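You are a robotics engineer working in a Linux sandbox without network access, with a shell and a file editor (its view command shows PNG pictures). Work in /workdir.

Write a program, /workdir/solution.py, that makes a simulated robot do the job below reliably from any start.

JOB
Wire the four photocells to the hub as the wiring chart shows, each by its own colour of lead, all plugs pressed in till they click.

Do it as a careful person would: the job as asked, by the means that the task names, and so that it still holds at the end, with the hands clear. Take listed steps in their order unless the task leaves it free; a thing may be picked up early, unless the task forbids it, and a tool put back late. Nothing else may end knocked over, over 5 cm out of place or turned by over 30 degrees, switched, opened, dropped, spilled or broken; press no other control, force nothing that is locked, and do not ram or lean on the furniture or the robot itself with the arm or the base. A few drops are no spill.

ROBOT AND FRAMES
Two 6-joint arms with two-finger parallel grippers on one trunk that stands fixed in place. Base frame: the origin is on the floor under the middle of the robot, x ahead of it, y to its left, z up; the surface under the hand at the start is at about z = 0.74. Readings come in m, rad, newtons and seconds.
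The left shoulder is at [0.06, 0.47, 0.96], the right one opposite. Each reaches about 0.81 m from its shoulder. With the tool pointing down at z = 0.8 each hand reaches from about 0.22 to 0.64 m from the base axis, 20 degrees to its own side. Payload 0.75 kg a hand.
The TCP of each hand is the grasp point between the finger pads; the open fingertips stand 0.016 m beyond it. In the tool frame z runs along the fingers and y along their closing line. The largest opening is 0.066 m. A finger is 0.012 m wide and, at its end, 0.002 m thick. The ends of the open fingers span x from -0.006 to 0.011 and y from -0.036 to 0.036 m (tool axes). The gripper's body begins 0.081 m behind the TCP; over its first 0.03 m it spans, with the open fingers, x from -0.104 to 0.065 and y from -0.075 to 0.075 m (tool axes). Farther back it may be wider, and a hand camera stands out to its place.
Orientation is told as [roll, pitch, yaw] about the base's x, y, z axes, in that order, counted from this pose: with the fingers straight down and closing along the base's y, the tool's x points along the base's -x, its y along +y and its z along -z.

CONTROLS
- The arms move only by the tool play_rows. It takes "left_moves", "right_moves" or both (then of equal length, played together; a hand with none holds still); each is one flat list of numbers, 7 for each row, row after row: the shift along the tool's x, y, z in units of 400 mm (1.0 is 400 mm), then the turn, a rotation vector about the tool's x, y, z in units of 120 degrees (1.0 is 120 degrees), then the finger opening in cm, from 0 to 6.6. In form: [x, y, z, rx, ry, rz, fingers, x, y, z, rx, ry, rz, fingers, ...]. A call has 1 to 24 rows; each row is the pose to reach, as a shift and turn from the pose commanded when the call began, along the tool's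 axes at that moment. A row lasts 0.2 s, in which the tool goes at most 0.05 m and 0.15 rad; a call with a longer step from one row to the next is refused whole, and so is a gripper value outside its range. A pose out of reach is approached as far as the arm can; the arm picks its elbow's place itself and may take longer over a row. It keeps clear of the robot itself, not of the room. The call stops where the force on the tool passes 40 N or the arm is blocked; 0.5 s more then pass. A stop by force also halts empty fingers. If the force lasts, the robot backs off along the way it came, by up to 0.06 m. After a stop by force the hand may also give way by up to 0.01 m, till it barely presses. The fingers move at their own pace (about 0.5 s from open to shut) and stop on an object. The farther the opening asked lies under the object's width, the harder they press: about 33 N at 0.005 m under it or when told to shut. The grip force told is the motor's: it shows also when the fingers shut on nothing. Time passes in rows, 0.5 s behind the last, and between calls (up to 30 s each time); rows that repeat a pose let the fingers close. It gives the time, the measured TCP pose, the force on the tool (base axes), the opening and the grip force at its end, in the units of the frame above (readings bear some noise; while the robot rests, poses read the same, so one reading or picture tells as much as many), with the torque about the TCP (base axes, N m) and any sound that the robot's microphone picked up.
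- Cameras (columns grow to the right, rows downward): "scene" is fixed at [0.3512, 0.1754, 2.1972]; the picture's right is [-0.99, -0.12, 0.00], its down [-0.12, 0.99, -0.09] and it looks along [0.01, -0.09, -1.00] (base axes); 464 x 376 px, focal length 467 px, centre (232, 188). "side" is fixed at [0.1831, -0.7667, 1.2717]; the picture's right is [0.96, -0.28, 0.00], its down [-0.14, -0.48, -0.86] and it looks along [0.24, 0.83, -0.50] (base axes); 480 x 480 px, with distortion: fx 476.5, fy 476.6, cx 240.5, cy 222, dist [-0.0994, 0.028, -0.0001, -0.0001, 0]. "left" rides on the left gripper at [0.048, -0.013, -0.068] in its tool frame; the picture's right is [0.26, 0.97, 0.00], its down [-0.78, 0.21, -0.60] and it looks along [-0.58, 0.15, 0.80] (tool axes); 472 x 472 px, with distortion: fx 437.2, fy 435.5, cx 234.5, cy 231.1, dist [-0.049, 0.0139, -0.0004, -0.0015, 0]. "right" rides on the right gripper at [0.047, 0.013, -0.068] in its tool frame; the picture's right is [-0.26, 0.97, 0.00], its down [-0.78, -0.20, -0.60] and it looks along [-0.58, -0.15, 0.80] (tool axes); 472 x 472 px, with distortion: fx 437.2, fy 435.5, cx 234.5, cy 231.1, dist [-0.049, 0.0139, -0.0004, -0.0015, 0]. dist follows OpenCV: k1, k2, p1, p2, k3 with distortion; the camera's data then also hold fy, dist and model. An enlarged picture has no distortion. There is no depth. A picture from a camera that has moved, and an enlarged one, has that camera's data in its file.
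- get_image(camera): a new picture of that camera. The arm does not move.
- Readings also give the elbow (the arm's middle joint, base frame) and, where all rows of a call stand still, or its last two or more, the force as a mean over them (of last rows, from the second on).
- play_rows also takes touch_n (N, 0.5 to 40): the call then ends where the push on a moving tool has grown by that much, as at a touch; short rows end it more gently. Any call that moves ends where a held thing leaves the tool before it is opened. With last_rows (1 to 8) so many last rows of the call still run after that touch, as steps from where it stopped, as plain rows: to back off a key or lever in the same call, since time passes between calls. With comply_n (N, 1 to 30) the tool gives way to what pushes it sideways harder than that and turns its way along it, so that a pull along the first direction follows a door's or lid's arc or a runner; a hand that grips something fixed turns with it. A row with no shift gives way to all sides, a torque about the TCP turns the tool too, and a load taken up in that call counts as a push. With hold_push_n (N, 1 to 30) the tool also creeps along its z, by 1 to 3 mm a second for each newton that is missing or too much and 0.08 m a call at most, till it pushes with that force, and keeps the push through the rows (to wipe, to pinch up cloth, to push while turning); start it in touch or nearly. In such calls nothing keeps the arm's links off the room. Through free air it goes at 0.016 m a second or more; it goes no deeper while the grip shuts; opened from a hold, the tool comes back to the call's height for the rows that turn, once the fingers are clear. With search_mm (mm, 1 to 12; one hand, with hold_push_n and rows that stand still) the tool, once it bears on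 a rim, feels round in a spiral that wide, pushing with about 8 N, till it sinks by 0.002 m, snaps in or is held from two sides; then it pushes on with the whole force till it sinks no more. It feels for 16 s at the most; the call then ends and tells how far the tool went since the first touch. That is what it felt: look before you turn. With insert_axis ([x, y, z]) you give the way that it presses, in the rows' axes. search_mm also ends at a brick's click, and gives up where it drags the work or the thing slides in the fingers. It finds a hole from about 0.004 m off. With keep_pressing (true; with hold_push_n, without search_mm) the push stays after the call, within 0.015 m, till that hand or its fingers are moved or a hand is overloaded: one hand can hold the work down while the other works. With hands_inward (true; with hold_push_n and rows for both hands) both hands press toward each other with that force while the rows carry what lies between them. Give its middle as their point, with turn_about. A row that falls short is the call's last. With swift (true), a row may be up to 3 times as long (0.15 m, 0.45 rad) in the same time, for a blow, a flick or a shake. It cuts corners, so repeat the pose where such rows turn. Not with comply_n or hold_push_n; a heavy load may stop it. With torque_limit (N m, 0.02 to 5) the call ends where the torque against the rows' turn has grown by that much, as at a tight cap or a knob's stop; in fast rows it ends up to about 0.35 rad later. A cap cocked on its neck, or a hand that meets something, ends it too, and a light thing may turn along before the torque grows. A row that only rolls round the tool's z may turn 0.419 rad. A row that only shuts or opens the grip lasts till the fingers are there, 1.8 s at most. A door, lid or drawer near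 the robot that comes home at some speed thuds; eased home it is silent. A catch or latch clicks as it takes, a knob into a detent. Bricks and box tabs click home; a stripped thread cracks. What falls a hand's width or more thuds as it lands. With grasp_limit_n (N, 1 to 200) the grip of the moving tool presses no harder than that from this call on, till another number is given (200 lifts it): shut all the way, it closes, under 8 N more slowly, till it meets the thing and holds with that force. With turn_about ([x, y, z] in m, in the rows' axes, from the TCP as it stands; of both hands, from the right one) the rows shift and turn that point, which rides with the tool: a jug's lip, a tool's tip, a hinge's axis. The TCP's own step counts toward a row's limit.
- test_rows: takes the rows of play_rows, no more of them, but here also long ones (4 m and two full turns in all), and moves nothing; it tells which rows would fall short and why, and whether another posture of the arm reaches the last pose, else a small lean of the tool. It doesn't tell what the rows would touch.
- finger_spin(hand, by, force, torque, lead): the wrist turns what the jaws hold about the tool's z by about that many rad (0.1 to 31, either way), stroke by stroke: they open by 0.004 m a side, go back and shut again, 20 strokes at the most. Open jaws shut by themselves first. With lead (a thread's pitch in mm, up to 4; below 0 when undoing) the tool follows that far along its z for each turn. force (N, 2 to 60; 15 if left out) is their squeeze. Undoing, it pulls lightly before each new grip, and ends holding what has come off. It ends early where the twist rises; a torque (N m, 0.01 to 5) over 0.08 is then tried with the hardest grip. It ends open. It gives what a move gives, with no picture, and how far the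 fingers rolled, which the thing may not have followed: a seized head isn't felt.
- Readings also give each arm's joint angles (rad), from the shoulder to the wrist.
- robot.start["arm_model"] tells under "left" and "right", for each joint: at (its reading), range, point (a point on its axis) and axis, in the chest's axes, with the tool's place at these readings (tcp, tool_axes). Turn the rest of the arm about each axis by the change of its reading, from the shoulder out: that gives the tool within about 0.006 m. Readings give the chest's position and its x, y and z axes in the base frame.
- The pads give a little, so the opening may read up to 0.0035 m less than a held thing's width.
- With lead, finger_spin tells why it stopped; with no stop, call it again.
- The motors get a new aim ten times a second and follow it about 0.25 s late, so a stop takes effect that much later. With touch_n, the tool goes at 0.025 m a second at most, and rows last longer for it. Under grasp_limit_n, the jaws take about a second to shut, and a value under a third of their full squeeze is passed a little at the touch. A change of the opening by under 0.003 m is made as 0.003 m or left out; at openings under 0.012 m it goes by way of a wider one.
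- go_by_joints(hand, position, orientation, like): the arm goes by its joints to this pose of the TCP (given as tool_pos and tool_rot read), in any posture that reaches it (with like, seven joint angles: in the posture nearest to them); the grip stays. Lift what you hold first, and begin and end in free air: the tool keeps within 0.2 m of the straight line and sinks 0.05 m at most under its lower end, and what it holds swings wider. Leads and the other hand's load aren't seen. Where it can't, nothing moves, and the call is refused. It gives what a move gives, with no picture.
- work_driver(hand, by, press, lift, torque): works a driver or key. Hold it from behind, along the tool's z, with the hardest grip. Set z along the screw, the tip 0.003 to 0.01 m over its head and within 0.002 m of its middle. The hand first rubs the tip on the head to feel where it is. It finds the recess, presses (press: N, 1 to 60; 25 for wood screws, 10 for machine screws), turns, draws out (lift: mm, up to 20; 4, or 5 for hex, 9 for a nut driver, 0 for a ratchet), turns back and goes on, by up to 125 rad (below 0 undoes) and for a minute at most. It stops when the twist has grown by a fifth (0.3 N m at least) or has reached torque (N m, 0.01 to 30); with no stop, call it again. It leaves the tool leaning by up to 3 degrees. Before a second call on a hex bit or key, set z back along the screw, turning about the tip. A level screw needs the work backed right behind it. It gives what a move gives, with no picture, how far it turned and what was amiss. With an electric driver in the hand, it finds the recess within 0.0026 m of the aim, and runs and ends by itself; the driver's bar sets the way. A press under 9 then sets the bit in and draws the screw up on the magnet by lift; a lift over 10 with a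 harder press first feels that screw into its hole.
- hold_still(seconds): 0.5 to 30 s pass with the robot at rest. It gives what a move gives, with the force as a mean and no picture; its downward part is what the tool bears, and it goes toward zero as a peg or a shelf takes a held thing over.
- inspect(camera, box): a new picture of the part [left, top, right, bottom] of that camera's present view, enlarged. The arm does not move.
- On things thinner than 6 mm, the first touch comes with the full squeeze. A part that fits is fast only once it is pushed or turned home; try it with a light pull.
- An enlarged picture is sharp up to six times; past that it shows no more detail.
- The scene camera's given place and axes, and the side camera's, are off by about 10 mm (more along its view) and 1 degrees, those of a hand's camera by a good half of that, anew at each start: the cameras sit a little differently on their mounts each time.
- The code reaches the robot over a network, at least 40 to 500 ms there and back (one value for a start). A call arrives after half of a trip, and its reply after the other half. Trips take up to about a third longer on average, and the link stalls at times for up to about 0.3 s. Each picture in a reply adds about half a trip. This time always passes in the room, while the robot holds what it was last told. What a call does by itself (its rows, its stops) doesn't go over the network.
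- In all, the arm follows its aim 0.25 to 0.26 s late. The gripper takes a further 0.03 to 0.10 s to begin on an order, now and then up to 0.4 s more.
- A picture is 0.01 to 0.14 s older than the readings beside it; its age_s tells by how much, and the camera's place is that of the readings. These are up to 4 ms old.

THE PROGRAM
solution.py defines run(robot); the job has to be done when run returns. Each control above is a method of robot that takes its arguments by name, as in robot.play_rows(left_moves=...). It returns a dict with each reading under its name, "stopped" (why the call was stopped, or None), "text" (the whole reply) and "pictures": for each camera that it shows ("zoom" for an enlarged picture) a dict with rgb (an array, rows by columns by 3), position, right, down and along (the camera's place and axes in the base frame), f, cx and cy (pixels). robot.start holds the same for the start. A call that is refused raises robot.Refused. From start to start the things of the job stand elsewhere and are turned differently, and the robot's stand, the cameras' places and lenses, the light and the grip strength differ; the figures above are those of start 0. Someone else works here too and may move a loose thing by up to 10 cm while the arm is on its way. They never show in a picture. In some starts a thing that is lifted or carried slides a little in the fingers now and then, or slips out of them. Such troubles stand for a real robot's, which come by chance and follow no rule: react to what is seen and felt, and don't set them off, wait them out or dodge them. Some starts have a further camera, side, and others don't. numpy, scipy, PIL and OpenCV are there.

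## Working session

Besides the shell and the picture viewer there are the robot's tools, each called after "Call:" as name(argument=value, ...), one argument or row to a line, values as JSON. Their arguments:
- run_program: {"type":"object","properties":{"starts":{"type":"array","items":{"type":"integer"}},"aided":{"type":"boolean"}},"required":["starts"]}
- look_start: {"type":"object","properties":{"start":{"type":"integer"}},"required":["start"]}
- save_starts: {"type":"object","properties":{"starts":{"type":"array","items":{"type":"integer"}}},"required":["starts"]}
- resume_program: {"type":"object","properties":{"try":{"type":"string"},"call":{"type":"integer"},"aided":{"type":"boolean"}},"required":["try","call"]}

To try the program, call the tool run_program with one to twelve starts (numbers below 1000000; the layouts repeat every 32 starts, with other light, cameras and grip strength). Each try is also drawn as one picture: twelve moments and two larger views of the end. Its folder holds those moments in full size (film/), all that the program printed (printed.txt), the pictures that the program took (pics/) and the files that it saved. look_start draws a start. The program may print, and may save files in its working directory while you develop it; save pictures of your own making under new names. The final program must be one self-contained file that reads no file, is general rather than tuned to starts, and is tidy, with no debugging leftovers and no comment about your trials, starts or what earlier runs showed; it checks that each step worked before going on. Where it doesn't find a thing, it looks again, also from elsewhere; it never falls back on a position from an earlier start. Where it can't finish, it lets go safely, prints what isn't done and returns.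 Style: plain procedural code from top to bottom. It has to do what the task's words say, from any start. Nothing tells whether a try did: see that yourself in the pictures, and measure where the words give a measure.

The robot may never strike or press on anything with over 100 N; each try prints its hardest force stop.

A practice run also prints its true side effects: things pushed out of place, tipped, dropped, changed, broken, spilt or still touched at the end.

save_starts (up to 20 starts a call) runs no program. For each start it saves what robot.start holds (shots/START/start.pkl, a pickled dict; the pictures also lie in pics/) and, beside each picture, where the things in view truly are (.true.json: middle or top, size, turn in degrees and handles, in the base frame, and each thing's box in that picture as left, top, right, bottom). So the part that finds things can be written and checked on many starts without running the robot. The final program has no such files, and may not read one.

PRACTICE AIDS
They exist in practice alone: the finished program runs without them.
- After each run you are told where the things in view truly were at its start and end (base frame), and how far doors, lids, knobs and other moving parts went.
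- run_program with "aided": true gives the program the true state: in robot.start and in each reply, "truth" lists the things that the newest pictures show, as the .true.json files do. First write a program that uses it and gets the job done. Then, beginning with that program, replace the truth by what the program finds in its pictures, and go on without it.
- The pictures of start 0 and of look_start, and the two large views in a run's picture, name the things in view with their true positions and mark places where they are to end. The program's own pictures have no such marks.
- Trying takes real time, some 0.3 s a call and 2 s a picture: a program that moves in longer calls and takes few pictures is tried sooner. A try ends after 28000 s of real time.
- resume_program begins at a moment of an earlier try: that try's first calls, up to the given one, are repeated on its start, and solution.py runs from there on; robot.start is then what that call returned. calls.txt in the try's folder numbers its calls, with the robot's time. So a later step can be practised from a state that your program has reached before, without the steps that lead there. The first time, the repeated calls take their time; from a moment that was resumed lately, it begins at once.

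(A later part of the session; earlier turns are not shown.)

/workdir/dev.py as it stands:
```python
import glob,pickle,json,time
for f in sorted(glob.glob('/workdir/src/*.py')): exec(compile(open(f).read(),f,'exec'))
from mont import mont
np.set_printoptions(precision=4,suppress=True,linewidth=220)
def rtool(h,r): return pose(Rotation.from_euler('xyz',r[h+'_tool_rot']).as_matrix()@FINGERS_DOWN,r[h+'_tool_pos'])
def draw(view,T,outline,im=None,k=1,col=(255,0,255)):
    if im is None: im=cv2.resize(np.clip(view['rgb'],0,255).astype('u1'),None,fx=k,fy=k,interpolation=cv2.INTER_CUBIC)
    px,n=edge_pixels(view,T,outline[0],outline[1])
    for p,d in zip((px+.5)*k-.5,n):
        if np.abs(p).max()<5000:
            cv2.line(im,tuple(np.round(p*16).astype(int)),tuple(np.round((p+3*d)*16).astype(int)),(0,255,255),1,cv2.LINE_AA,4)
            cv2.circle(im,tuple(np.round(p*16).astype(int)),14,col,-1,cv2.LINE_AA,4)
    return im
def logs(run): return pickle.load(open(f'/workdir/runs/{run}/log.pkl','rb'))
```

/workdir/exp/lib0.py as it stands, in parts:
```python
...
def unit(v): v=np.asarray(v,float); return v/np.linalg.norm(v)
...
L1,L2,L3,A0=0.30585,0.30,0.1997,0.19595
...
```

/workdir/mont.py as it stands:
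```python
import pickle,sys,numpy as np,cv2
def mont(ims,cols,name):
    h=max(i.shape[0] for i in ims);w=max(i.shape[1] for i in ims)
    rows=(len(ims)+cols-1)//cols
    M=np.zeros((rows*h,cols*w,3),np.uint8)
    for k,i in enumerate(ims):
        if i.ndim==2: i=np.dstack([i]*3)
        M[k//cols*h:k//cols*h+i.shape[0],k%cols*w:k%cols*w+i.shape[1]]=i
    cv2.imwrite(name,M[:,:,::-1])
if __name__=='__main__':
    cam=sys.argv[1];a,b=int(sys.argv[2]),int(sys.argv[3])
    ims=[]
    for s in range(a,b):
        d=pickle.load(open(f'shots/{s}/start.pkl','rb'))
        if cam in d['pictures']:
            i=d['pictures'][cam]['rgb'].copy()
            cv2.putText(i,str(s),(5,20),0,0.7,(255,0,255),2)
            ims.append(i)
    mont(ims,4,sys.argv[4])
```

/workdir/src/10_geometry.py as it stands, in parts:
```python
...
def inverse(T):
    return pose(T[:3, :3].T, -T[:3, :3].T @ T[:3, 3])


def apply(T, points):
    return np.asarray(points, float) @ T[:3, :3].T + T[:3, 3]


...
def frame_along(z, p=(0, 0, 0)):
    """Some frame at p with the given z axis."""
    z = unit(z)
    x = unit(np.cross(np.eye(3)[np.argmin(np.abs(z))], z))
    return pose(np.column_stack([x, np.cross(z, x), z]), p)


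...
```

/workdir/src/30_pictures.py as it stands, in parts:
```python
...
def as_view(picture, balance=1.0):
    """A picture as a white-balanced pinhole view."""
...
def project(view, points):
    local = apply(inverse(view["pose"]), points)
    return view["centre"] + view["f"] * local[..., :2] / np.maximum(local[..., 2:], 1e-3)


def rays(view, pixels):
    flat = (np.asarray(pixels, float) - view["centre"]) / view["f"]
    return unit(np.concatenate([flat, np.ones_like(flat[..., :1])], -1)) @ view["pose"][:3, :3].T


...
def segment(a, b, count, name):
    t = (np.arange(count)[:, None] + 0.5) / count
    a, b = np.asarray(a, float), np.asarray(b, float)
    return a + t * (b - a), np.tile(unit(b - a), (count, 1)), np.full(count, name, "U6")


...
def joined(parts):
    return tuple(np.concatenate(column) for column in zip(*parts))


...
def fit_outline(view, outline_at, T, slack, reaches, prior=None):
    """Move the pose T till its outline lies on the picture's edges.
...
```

```bash
cd /workdir
cat > tmp/plug.py <<'E'
exec(open('dev.py').read())
names='r zf zr rb0 rb1 zb rp'.split()
m=np.array([.0065,.0155,-.0155,.0033,.0026,-.0255,.0026])
def po(m,eye,c):
    r,zf,zr,rb0,rb1,zb,rp=m;P=[];az=np.arctan2(eye[1],eye[0]);d=np.hypot(*eye[:2])
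    for r0,z0,r1,z1,n,nm in [(r,zr+.002,r,.003,8,c),(rb1,zb+.001,rb0,zr-.004,3,c)]:
        for s in(1,-1):
            a=az+s*np.arccos(r0/d);e=np.array([np.cos(a),np.sin(a),0]);A,B=r0*e+z0*UP,r1*e+z1*UP
            P.append(segment(*((A,B) if s>0 else (B,A)),n,nm))
    for z,s in[(zf,1),(zr,-1)]:
        hid=s*(eye[2]-z)>0;a=np.radians([-70,-58,-46,46,58,70]+([] if hid or s<0 else [-30,-15,0,15,30]))+az+np.pi*hid
        P.append(arc(z*UP,r-.0003,a,c,1 if eye[2]>z else -1))
    return joined(P)
D=[]
L=logs('004_start0');L2=logs('005_start0')
for e,c,d in [(L[0],(252,110),(262,65)),(L[1],(252,188),(265,135)),(L[0],(397,135),(412,100)),(L2[1],(289,250),(280,210)),(L2[2],(234,220),(224,165))]:
    v=as_view(e['pic']);best=(None,-1)
    for z in np.arange(.08,.2,.006):
      for tl in (-.6,-.3,0,.3,.6):
        r0,r1=rays(v,c),rays(v,d);T=frame_along(unit(r1-r0)+tl*r0,v['pose'][:3,3]+z*r0)
        R=fit_outline(v,lambda T:po(m,apply(inverse(T),v['pose'][:3,3]),'blue'),T,[.02]*3+[.3,.3,.001],(8,5,3,3))
        if R[1]>best[1]: best=R
    print(best[0][:3,3],best[0][:3,2],best[1],[(t['centre'],t['yaw'],t['tilt']) for t in e['truth'] if t['name']=='blue plug']);D.append((v,best[0]))
mont([draw(v,T,po(m,apply(inverse(T),v['pose'][:3,3]),'blue'),k=3)[max(0,int(project(v,T[:3,3])[1]*3)-350):,max(0,int(project(v,T[:3,3])[0]*3)-200):][:700,:380] for v,T in D],5,'tmp/a.png')
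E
time python3 tmp/plug.py
```

```text
[0.3966 0.4433 0.733 ] [-0.9769  0.0087 -0.2137] 1.0 [([0.396, 0.489, 0.746], -92.0, 90), ([0.394, 0.441, 0.746], -92.0, 90)]
[0.3973 0.4436 0.7349] [-0.9973 -0.033  -0.0654] 0.8823529411764706 [([0.396, 0.489, 0.746], -92.0, 90), ([0.394, 0.441, 0.746], -92.0, 90)]
[0.396  0.4937 0.7323] [-0.9365  0.1452 -0.3193] 0.7692307692307693 [([0.396, 0.489, 0.746], -92.0, 90), ([0.394, 0.441, 0.746], -92.0, 90)]
[ 0.3813 -0.0514  0.9934] [-0.0062 -0.0441 -0.999 ] 0.9487179487179487 [([0.38, -0.051, 0.998], 39.0, 1), ([0.358, -0.016, 1.363], -148.0, 4)]
[ 0.3877 -0.0421  0.9969] [-0.0127 -0.0426 -0.999 ] 0.846385694586618 [([0.388, -0.038, 0.998], 41.0, 2), ([0.358, -0.016, 1.364], -148.0, 4)]
real	0m2.096s
user	0m2.237s
sys	0m0.080s
```

View /workdir/tmp/a.png

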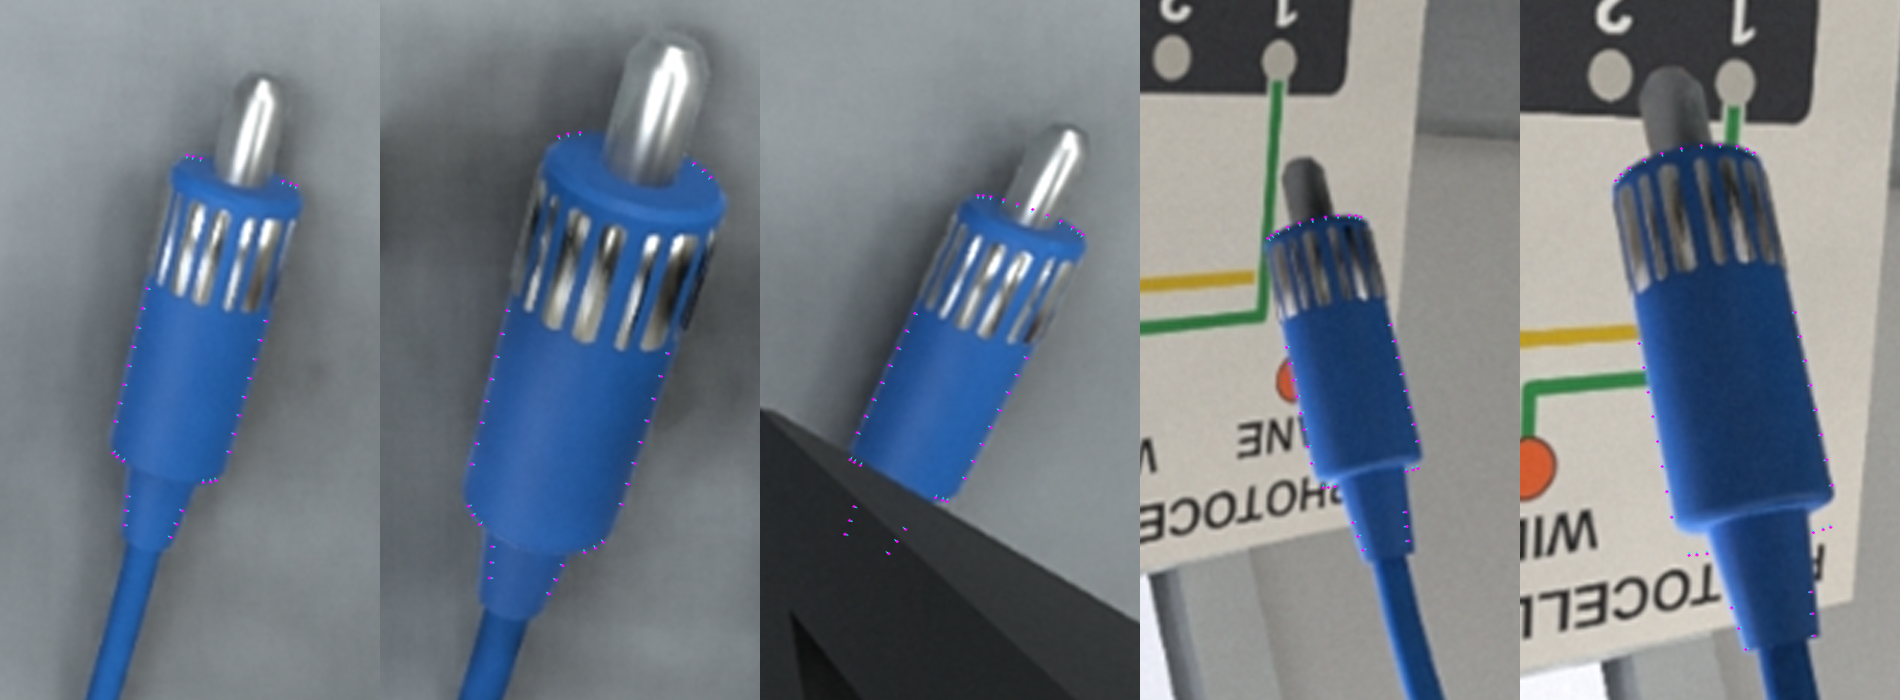

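```bash
cd /workdir; ls; ls src tmp exp runs; wc -l src/* tmp/*.py exp/*
```

```text
dev.py
exp
mont.py
mp.py
pics
runs
shots
solution.py
src
start0
tmp
exp:
e1.py
e2.py
e3.py
lib0.py

runs:
003_start0
004_start0
005_start0
006_start0
006_start1
006_start19
006_start2
006_start3
006_start4
006_start5
006_start8

src:
00_head.py
10_geometry.py
30_pictures.py
40_fingers.py

tmp:
a.png
arm.pkl
arm.py
b.png
c.py
fing.py
l.py
o.py
plug.py
rig.py
tri.py
   10 src/00_head.py
   66 src/10_geometry.py
  163 src/30_pictures.py
   36 src/40_fingers.py
   21 tmp/arm.py
   14 tmp/c.py
   36 tmp/fing.py
   14 tmp/l.py
   22 tmp/o.py
   24 tmp/plug.py
   72 tmp/rig.py
   15 tmp/tri.py
   32 exp/e1.py
   16 exp/e2.py
   21 exp/e3.py
   84 exp/lib0.py
  646 total
```

```bash
cd /workdir; cat src/*.py; cat dev.py
```

```text
"""Wire the four photocells to the hub as the wiring chart shows."""

import cv2
import numpy as np
from scipy import ndimage
from scipy.spatial.transform import Rotation

UP = np.array([0.0, 0.0, 1.0])
FINGERS_DOWN = np.diag([-1.0, 1.0, -1.0])
TABLE_Z = 0.74


# ---------------------------------------------------------------- geometry

def unit(v):
    v = np.asarray(v, float)
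    return v / (np.linalg.norm(v, axis=-1, keepdims=True) + 1e-12)


def turn(vector):
    return Rotation.from_rotvec(vector).as_matrix()


def turn_of(R):
    return Rotation.from_matrix(R).as_rotvec()


def pose(R=np.eye(3), p=(0, 0, 0)):
    T = np.eye(4)
    T[:3, :3], T[:3, 3] = R, p
    return T


def inverse(T):
    return pose(T[:3, :3].T, -T[:3, :3].T @ T[:3, 3])


def apply(T, points):
    return np.asarray(points, float) @ T[:3, :3].T + T[:3, 3]


def shifted(T, by):
    return pose(T[:3, :3], T[:3, 3] + by)


def nudged(T, step):
    """T after a shift (step[:3]) and a turn (step[3:]) in its own axes."""
    return T @ pose(turn(step[3:]), step[:3])


def frame_along(z, p=(0, 0, 0)):
    """Some frame at p with the given z axis."""
    z = unit(z)
    x = unit(np.cross(np.eye(3)[np.argmin(np.abs(z))], z))
    return pose(np.column_stack([x, np.cross(z, x), z]), p)


def swing(a, b):
    """The smallest rotation that takes direction a to direction b."""
    axis = np.cross(unit(a), unit(b))
    return turn(unit(axis) * np.arctan2(np.linalg.norm(axis), unit(a) @ unit(b)))


def angle_between(a, b):
    return np.arccos(np.clip(unit(a) @ unit(b), -1, 1))


def aim(heading, dip):
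    """Tool axes: fingers toward heading, dipping below level, camera underneath."""
    z = np.array([np.cos(heading) * np.cos(dip), np.sin(heading) * np.cos(dip), -np.sin(dip)])
    y = np.array([-np.sin(heading), np.cos(heading), 0])
    return np.column_stack([np.cross(y, z), y, z])


def grid(*axes):
    return np.stack(np.meshgrid(*axes, indexing="ij"), -1).reshape(-1, len(axes))


# ---------------------------------------------------------------- pictures

def as_view(picture, balance=1.0):
    """A picture as a white-balanced pinhole view."""
    rgb, f = picture["rgb"], picture["f"]
    centre = np.array([picture["cx"], picture["cy"]]) - 0.5
    if picture.get("dist") is not None:
        lens = np.array([[f, 0, centre[0]], [0, picture.get("fy", f), centre[1]], [0, 0, 1]])
        ideal = np.array([[f, 0, centre[0]], [0, f, centre[1]], [0, 0, 1]])
        maps = cv2.initUndistortRectifyMap(lens, np.array(picture["dist"], float), None, ideal,
                                           rgb.shape[1::-1], cv2.CV_32FC1)
        rgb = cv2.remap(rgb, *maps, cv2.INTER_CUBIC, borderMode=cv2.BORDER_REPLICATE)
    axes = np.column_stack([picture["right"], picture["down"], picture["along"]])
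    return {"rgb": (rgb * balance).astype(np.float32), "f": f, "centre": centre,
            "pose": pose(turn(turn_of(axes)), picture["position"])}


def grey_balance(rgb):
    """Channel gains that make the dull, mid-bright parts of a picture grey."""
    pixels = rgb.reshape(-1, 3)[::7] + 1.0
    top = pixels.max(1)
    dull = pixels[(top > 60) & (top < 245) & (pixels.min(1) > 0.62 * top)]
    if len(dull) < 100:
        return np.ones(3)
    return 1 / np.median(dull / dull.mean(1, keepdims=True), axis=0)


def project(view, points):
    local = apply(inverse(view["pose"]), points)
    return view["centre"] + view["f"] * local[..., :2] / np.maximum(local[..., 2:], 1e-3)


def rays(view, pixels):
    flat = (np.asarray(pixels, float) - view["centre"]) / view["f"]
    return unit(np.concatenate([flat, np.ones_like(flat[..., :1])], -1)) @ view["pose"][:3, :3].T


def on_level(view, pixels, z):
    eye, d = view["pose"][:3, 3], rays(view, pixels)
    return eye + d * (z - eye[2]) / np.minimum(d[..., 2:], -1e-3)


def in_view(view, pixels, margin=2):
    size = np.array(view["rgb"].shape[1::-1])
    inside = np.all((pixels >= margin) & (pixels <= size - 1 - margin), axis=-1)
    return inside & ~nearest(view["hidden"], pixels) if "hidden" in view else inside


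def nearest(image, pixels):
    at = np.clip(pixels + 0.5, 0, np.array(image.shape[1::-1]) - 1).astype(int)
    return image[at[..., 1], at[..., 0]]


def sample(image, pixels):
    """Bilinear values of a one-channel image at pixels (..., 2)."""
    return ndimage.map_coordinates(image, [pixels[..., 1], pixels[..., 0]], order=1, mode="nearest")


def channel(view, name):
    """How light, dark or strongly of one colour each pixel is."""
    if name not in view:
        r, g, b = cv2.split(cv2.GaussianBlur(view["rgb"], (0, 0), 0.8))
        view["light"] = (r + g + b) / 3
        view["dark"] = -view["light"]
        view["top"] = np.maximum(r, np.maximum(g, b))
        view["red"] = r - g - np.abs(g - b)
        view["green"] = g - np.maximum(r, b)
        view["blue"] = np.minimum(b - r, 2.5 * (b - g))
        view["yellow"] = np.minimum(r, g) - b - 0.5 * np.abs(r - g)
    return view[name]


def colour_mask(view, colour):
    return channel(view, colour) > 0.24 * (channel(view, "top") + 25)


# An outline is (points, tangents, channels): points on edges of a model, where
# the named channel is higher on the side to which tangent x line of sight points.

def segment(a, b, count, name):
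    t = (np.arange(count)[:, None] + 0.5) / count
    a, b = np.asarray(a, float), np.asarray(b, float)
    return a + t * (b - a), np.tile(unit(b - a), (count, 1)), np.full(count, name, "U6")


def arc(centre, radius, angles, name, sense=1):
    ring = np.column_stack([np.cos(angles), np.sin(angles), 0 * angles])
    return centre + radius * ring, sense * np.cross(UP, ring), np.full(len(angles), name, "U6")


def joined(parts):
    return tuple(np.concatenate(column) for column in zip(*parts))


def edge_pixels(view, T, points, tangents):
    """Pixels of outline points and the normals that point to the higher side."""
    pixels = project(view, apply(T, points))
    along = unit(project(view, apply(T, points + 1e-4 * tangents)) - pixels)
    return pixels, np.column_stack([along[:, 1], -along[:, 0]])


def find_edges(view, pixels, normals, names, reach):
    """Offset along each normal to the best rising edge within reach, and its strength."""
    steps = np.arange(-reach - 2, reach + 2.1, 0.5)
    lines = pixels[:, None] + steps[:, None] * normals[:, None]
    values = np.zeros(lines.shape[:2])
    for name in set(names):
        values[names == name] = sample(channel(view, name), lines[names == name])
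    rise = ndimage.gaussian_filter1d(values, 2.0, axis=1, order=1, mode="nearest")[:, 3:-3] * 2
    steps = steps[4:-4]
    before, middle, after = rise[:, :-2], rise[:, 1:-1], rise[:, 2:]
    peaks = np.where((middle >= before) & (middle > after), middle, 0)
    best = np.arange(len(pixels)), np.argmax(peaks * np.exp(-0.7 * (steps / reach) ** 2), axis=1)
    bend = np.minimum(before[best] - 2 * middle[best] + after[best], -1e-6)
    fine = np.clip(0.25 * (before[best] - after[best]) / bend, -0.5, 0.5)
    return steps[best[1]] + fine, peaks[best]


def fit_outline(view, outline_at, T, slack, reaches, prior=None):
    """Move the pose T till its outline lies on the picture's edges.

    slack is how far each of the six freedoms is expected to lie from prior.
    Returns the pose and the share of the outline in view that found its edge.
    """
    prior = T if prior is None else prior
    slack, share = np.asarray(slack, float), 0.0
    for reach in reaches:
        points, tangents, names = outline_at(T)
        pixels, normals = edge_pixels(view, T, points, tangents)
        seen = in_view(view, pixels, 3)
        if seen.sum() < 12:
            return T, 0.0
        points, pixels, normals, names = points[seen], pixels[seen], normals[seen], names[seen]
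        offsets, strength = find_edges(view, pixels, normals, names, reach)
        trust = np.clip((strength - 0.7) / 2.5, 0, 1)
        slopes = np.column_stack([
            ((project(view, apply(nudged(T, 1e-5 * e), points)) - pixels) * normals).sum(1) / 1e-5
            for e in np.eye(6)])
        away = inverse(prior) @ T
        away = np.r_[away[:3, 3], turn_of(away[:3, :3])]
        step = np.zeros(6)
        for scale in np.geomspace(reach, max(0.6, reach / 5), 6):
            weighted = slopes.T * trust / (1 + ((offsets - slopes @ step) / scale) ** 2) ** 2
            step = np.linalg.solve(weighted @ slopes + np.diag(slack ** -2.0),
                                   weighted @ offsets - away / slack ** 2)
        T = nudged(T, step)
        share = np.mean(trust * (np.abs(offsets - slopes @ step) < 1.5))
    return T, share


def best_shift(view, outline, T, shifts, gap, full=40):
    """Of the shifts of pose T, the one with most contrast across the outline, and that contrast."""
    points, tangents, names = outline
    _, normals = edge_pixels(view, T, points, tangents)
    pixels = project(view, apply(T, points) + shifts[:, None])
    score = np.zeros(len(shifts))
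    for name in set(names):
        at, across, image = pixels[:, names == name], gap * normals[names == name], channel(view, name)
        rise = nearest(image, at + across) - nearest(image, at - across)
        score += (np.tanh(rise / full) * in_view(view, at)).sum(1)
    return shifted(T, shifts[np.argmax(score)]), score.max() / len(points)


# ---------------------------------------------------------------- the fingers

def finger_outline(opening):
    """Edges of both fingertips in the tool frame, as the hand's camera sees them."""
    parts = []
    for s in (1, -1):
        near, far = np.array([0.008, s * opening / 2, 0.016]), np.array([-0.002, s * opening / 2, 0.016])
        outer = near + [0, s * 0.0016, 0]
        for a, b, count in [(outer + 0.03 * np.array([0.2, s * 0.446, -1]), outer, 12),
                            (near - [0.001, 0, 0], far + [0.001, 0, 0], 8),
                            (far, far + 0.035 * np.array([-0.351, s * 0.097, -1]), 12)]:
            parts.append(segment(*((a, b) if s > 0 else (b, a)), count, "dark"))
    return joined(parts)


def fit_mount(views, nominal, opening):
    """The camera's pose in the tool frame, from pictures of the open fingers, and the fit's share."""
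    view = dict(f=views[0]["f"], centre=views[0]["centre"], pose=nominal,
                rgb=np.mean([v["rgb"] for v in views], axis=0))
    outline, span = finger_outline(opening), np.arange(-0.018, 0.0181, 0.0015)
    T, _ = best_shift(view, outline, pose(), grid(span, span, span), 6)
    T, share = fit_outline(view, lambda _: outline, T, [0.02] * 3 + [0.012] * 3, (10, 6, 4, 3))
    return inverse(T) @ nominal, share


def hide_fingers(view, tool, opening):
    """Mark the pixels that the fingers cover."""
    hidden = np.zeros(view["rgb"].shape[:2], np.uint8)
    for s in (1, -1):
        corners = np.array([[0.008, 0, 0.016], [-0.002, 0, 0.016], [0.008, 0.0016, 0.016], [0.019, 0.003, -0.034],
                            [-0.0196, 0.0048, -0.034], [0.018, 0.024, -0.034], [-0.02, 0.06, -0.034]])
        pixels = project(view, apply(tool, (corners + [0, opening / 2, 0]) * [1, s, 1]))
        cv2.fillConvexPoly(hidden, cv2.convexHull(np.clip(pixels, -2e4, 2e4).astype(np.int32)), 1)
    view["hidden"] = cv2.dilate(hidden, np.ones((7, 7), np.uint8)) > 0
import glob,pickle,json,time
for f in sorted(glob.glob('/workdir/src/*.py')): exec(compile(open(f).read(),f,'exec'))
from mont import mont
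np.set_printoptions(precision=4,suppress=True,linewidth=220)
def rtool(h,r): return pose(Rotation.from_euler('xyz',r[h+'_tool_rot']).as_matrix()@FINGERS_DOWN,r[h+'_tool_pos'])
def draw(view,T,outline,im=None,k=1,col=(255,0,255)):
    if im is None: im=cv2.resize(np.clip(view['rgb'],0,255).astype('u1'),None,fx=k,fy=k,interpolation=cv2.INTER_CUBIC)
    px,n=edge_pixels(view,T,outline[0],outline[1])
    for p,d in zip((px+.5)*k-.5,n):
        if np.abs(p).max()<5000:
            cv2.line(im,tuple(np.round(p*16).astype(int)),tuple(np.round((p+3*d)*16).astype(int)),(0,255,255),1,cv2.LINE_AA,4)
            cv2.circle(im,tuple(np.round(p*16).astype(int)),14,col,-1,cv2.LINE_AA,4)
    return im
def logs(run): return pickle.load(open(f'/workdir/runs/{run}/log.pkl','rb'))
```

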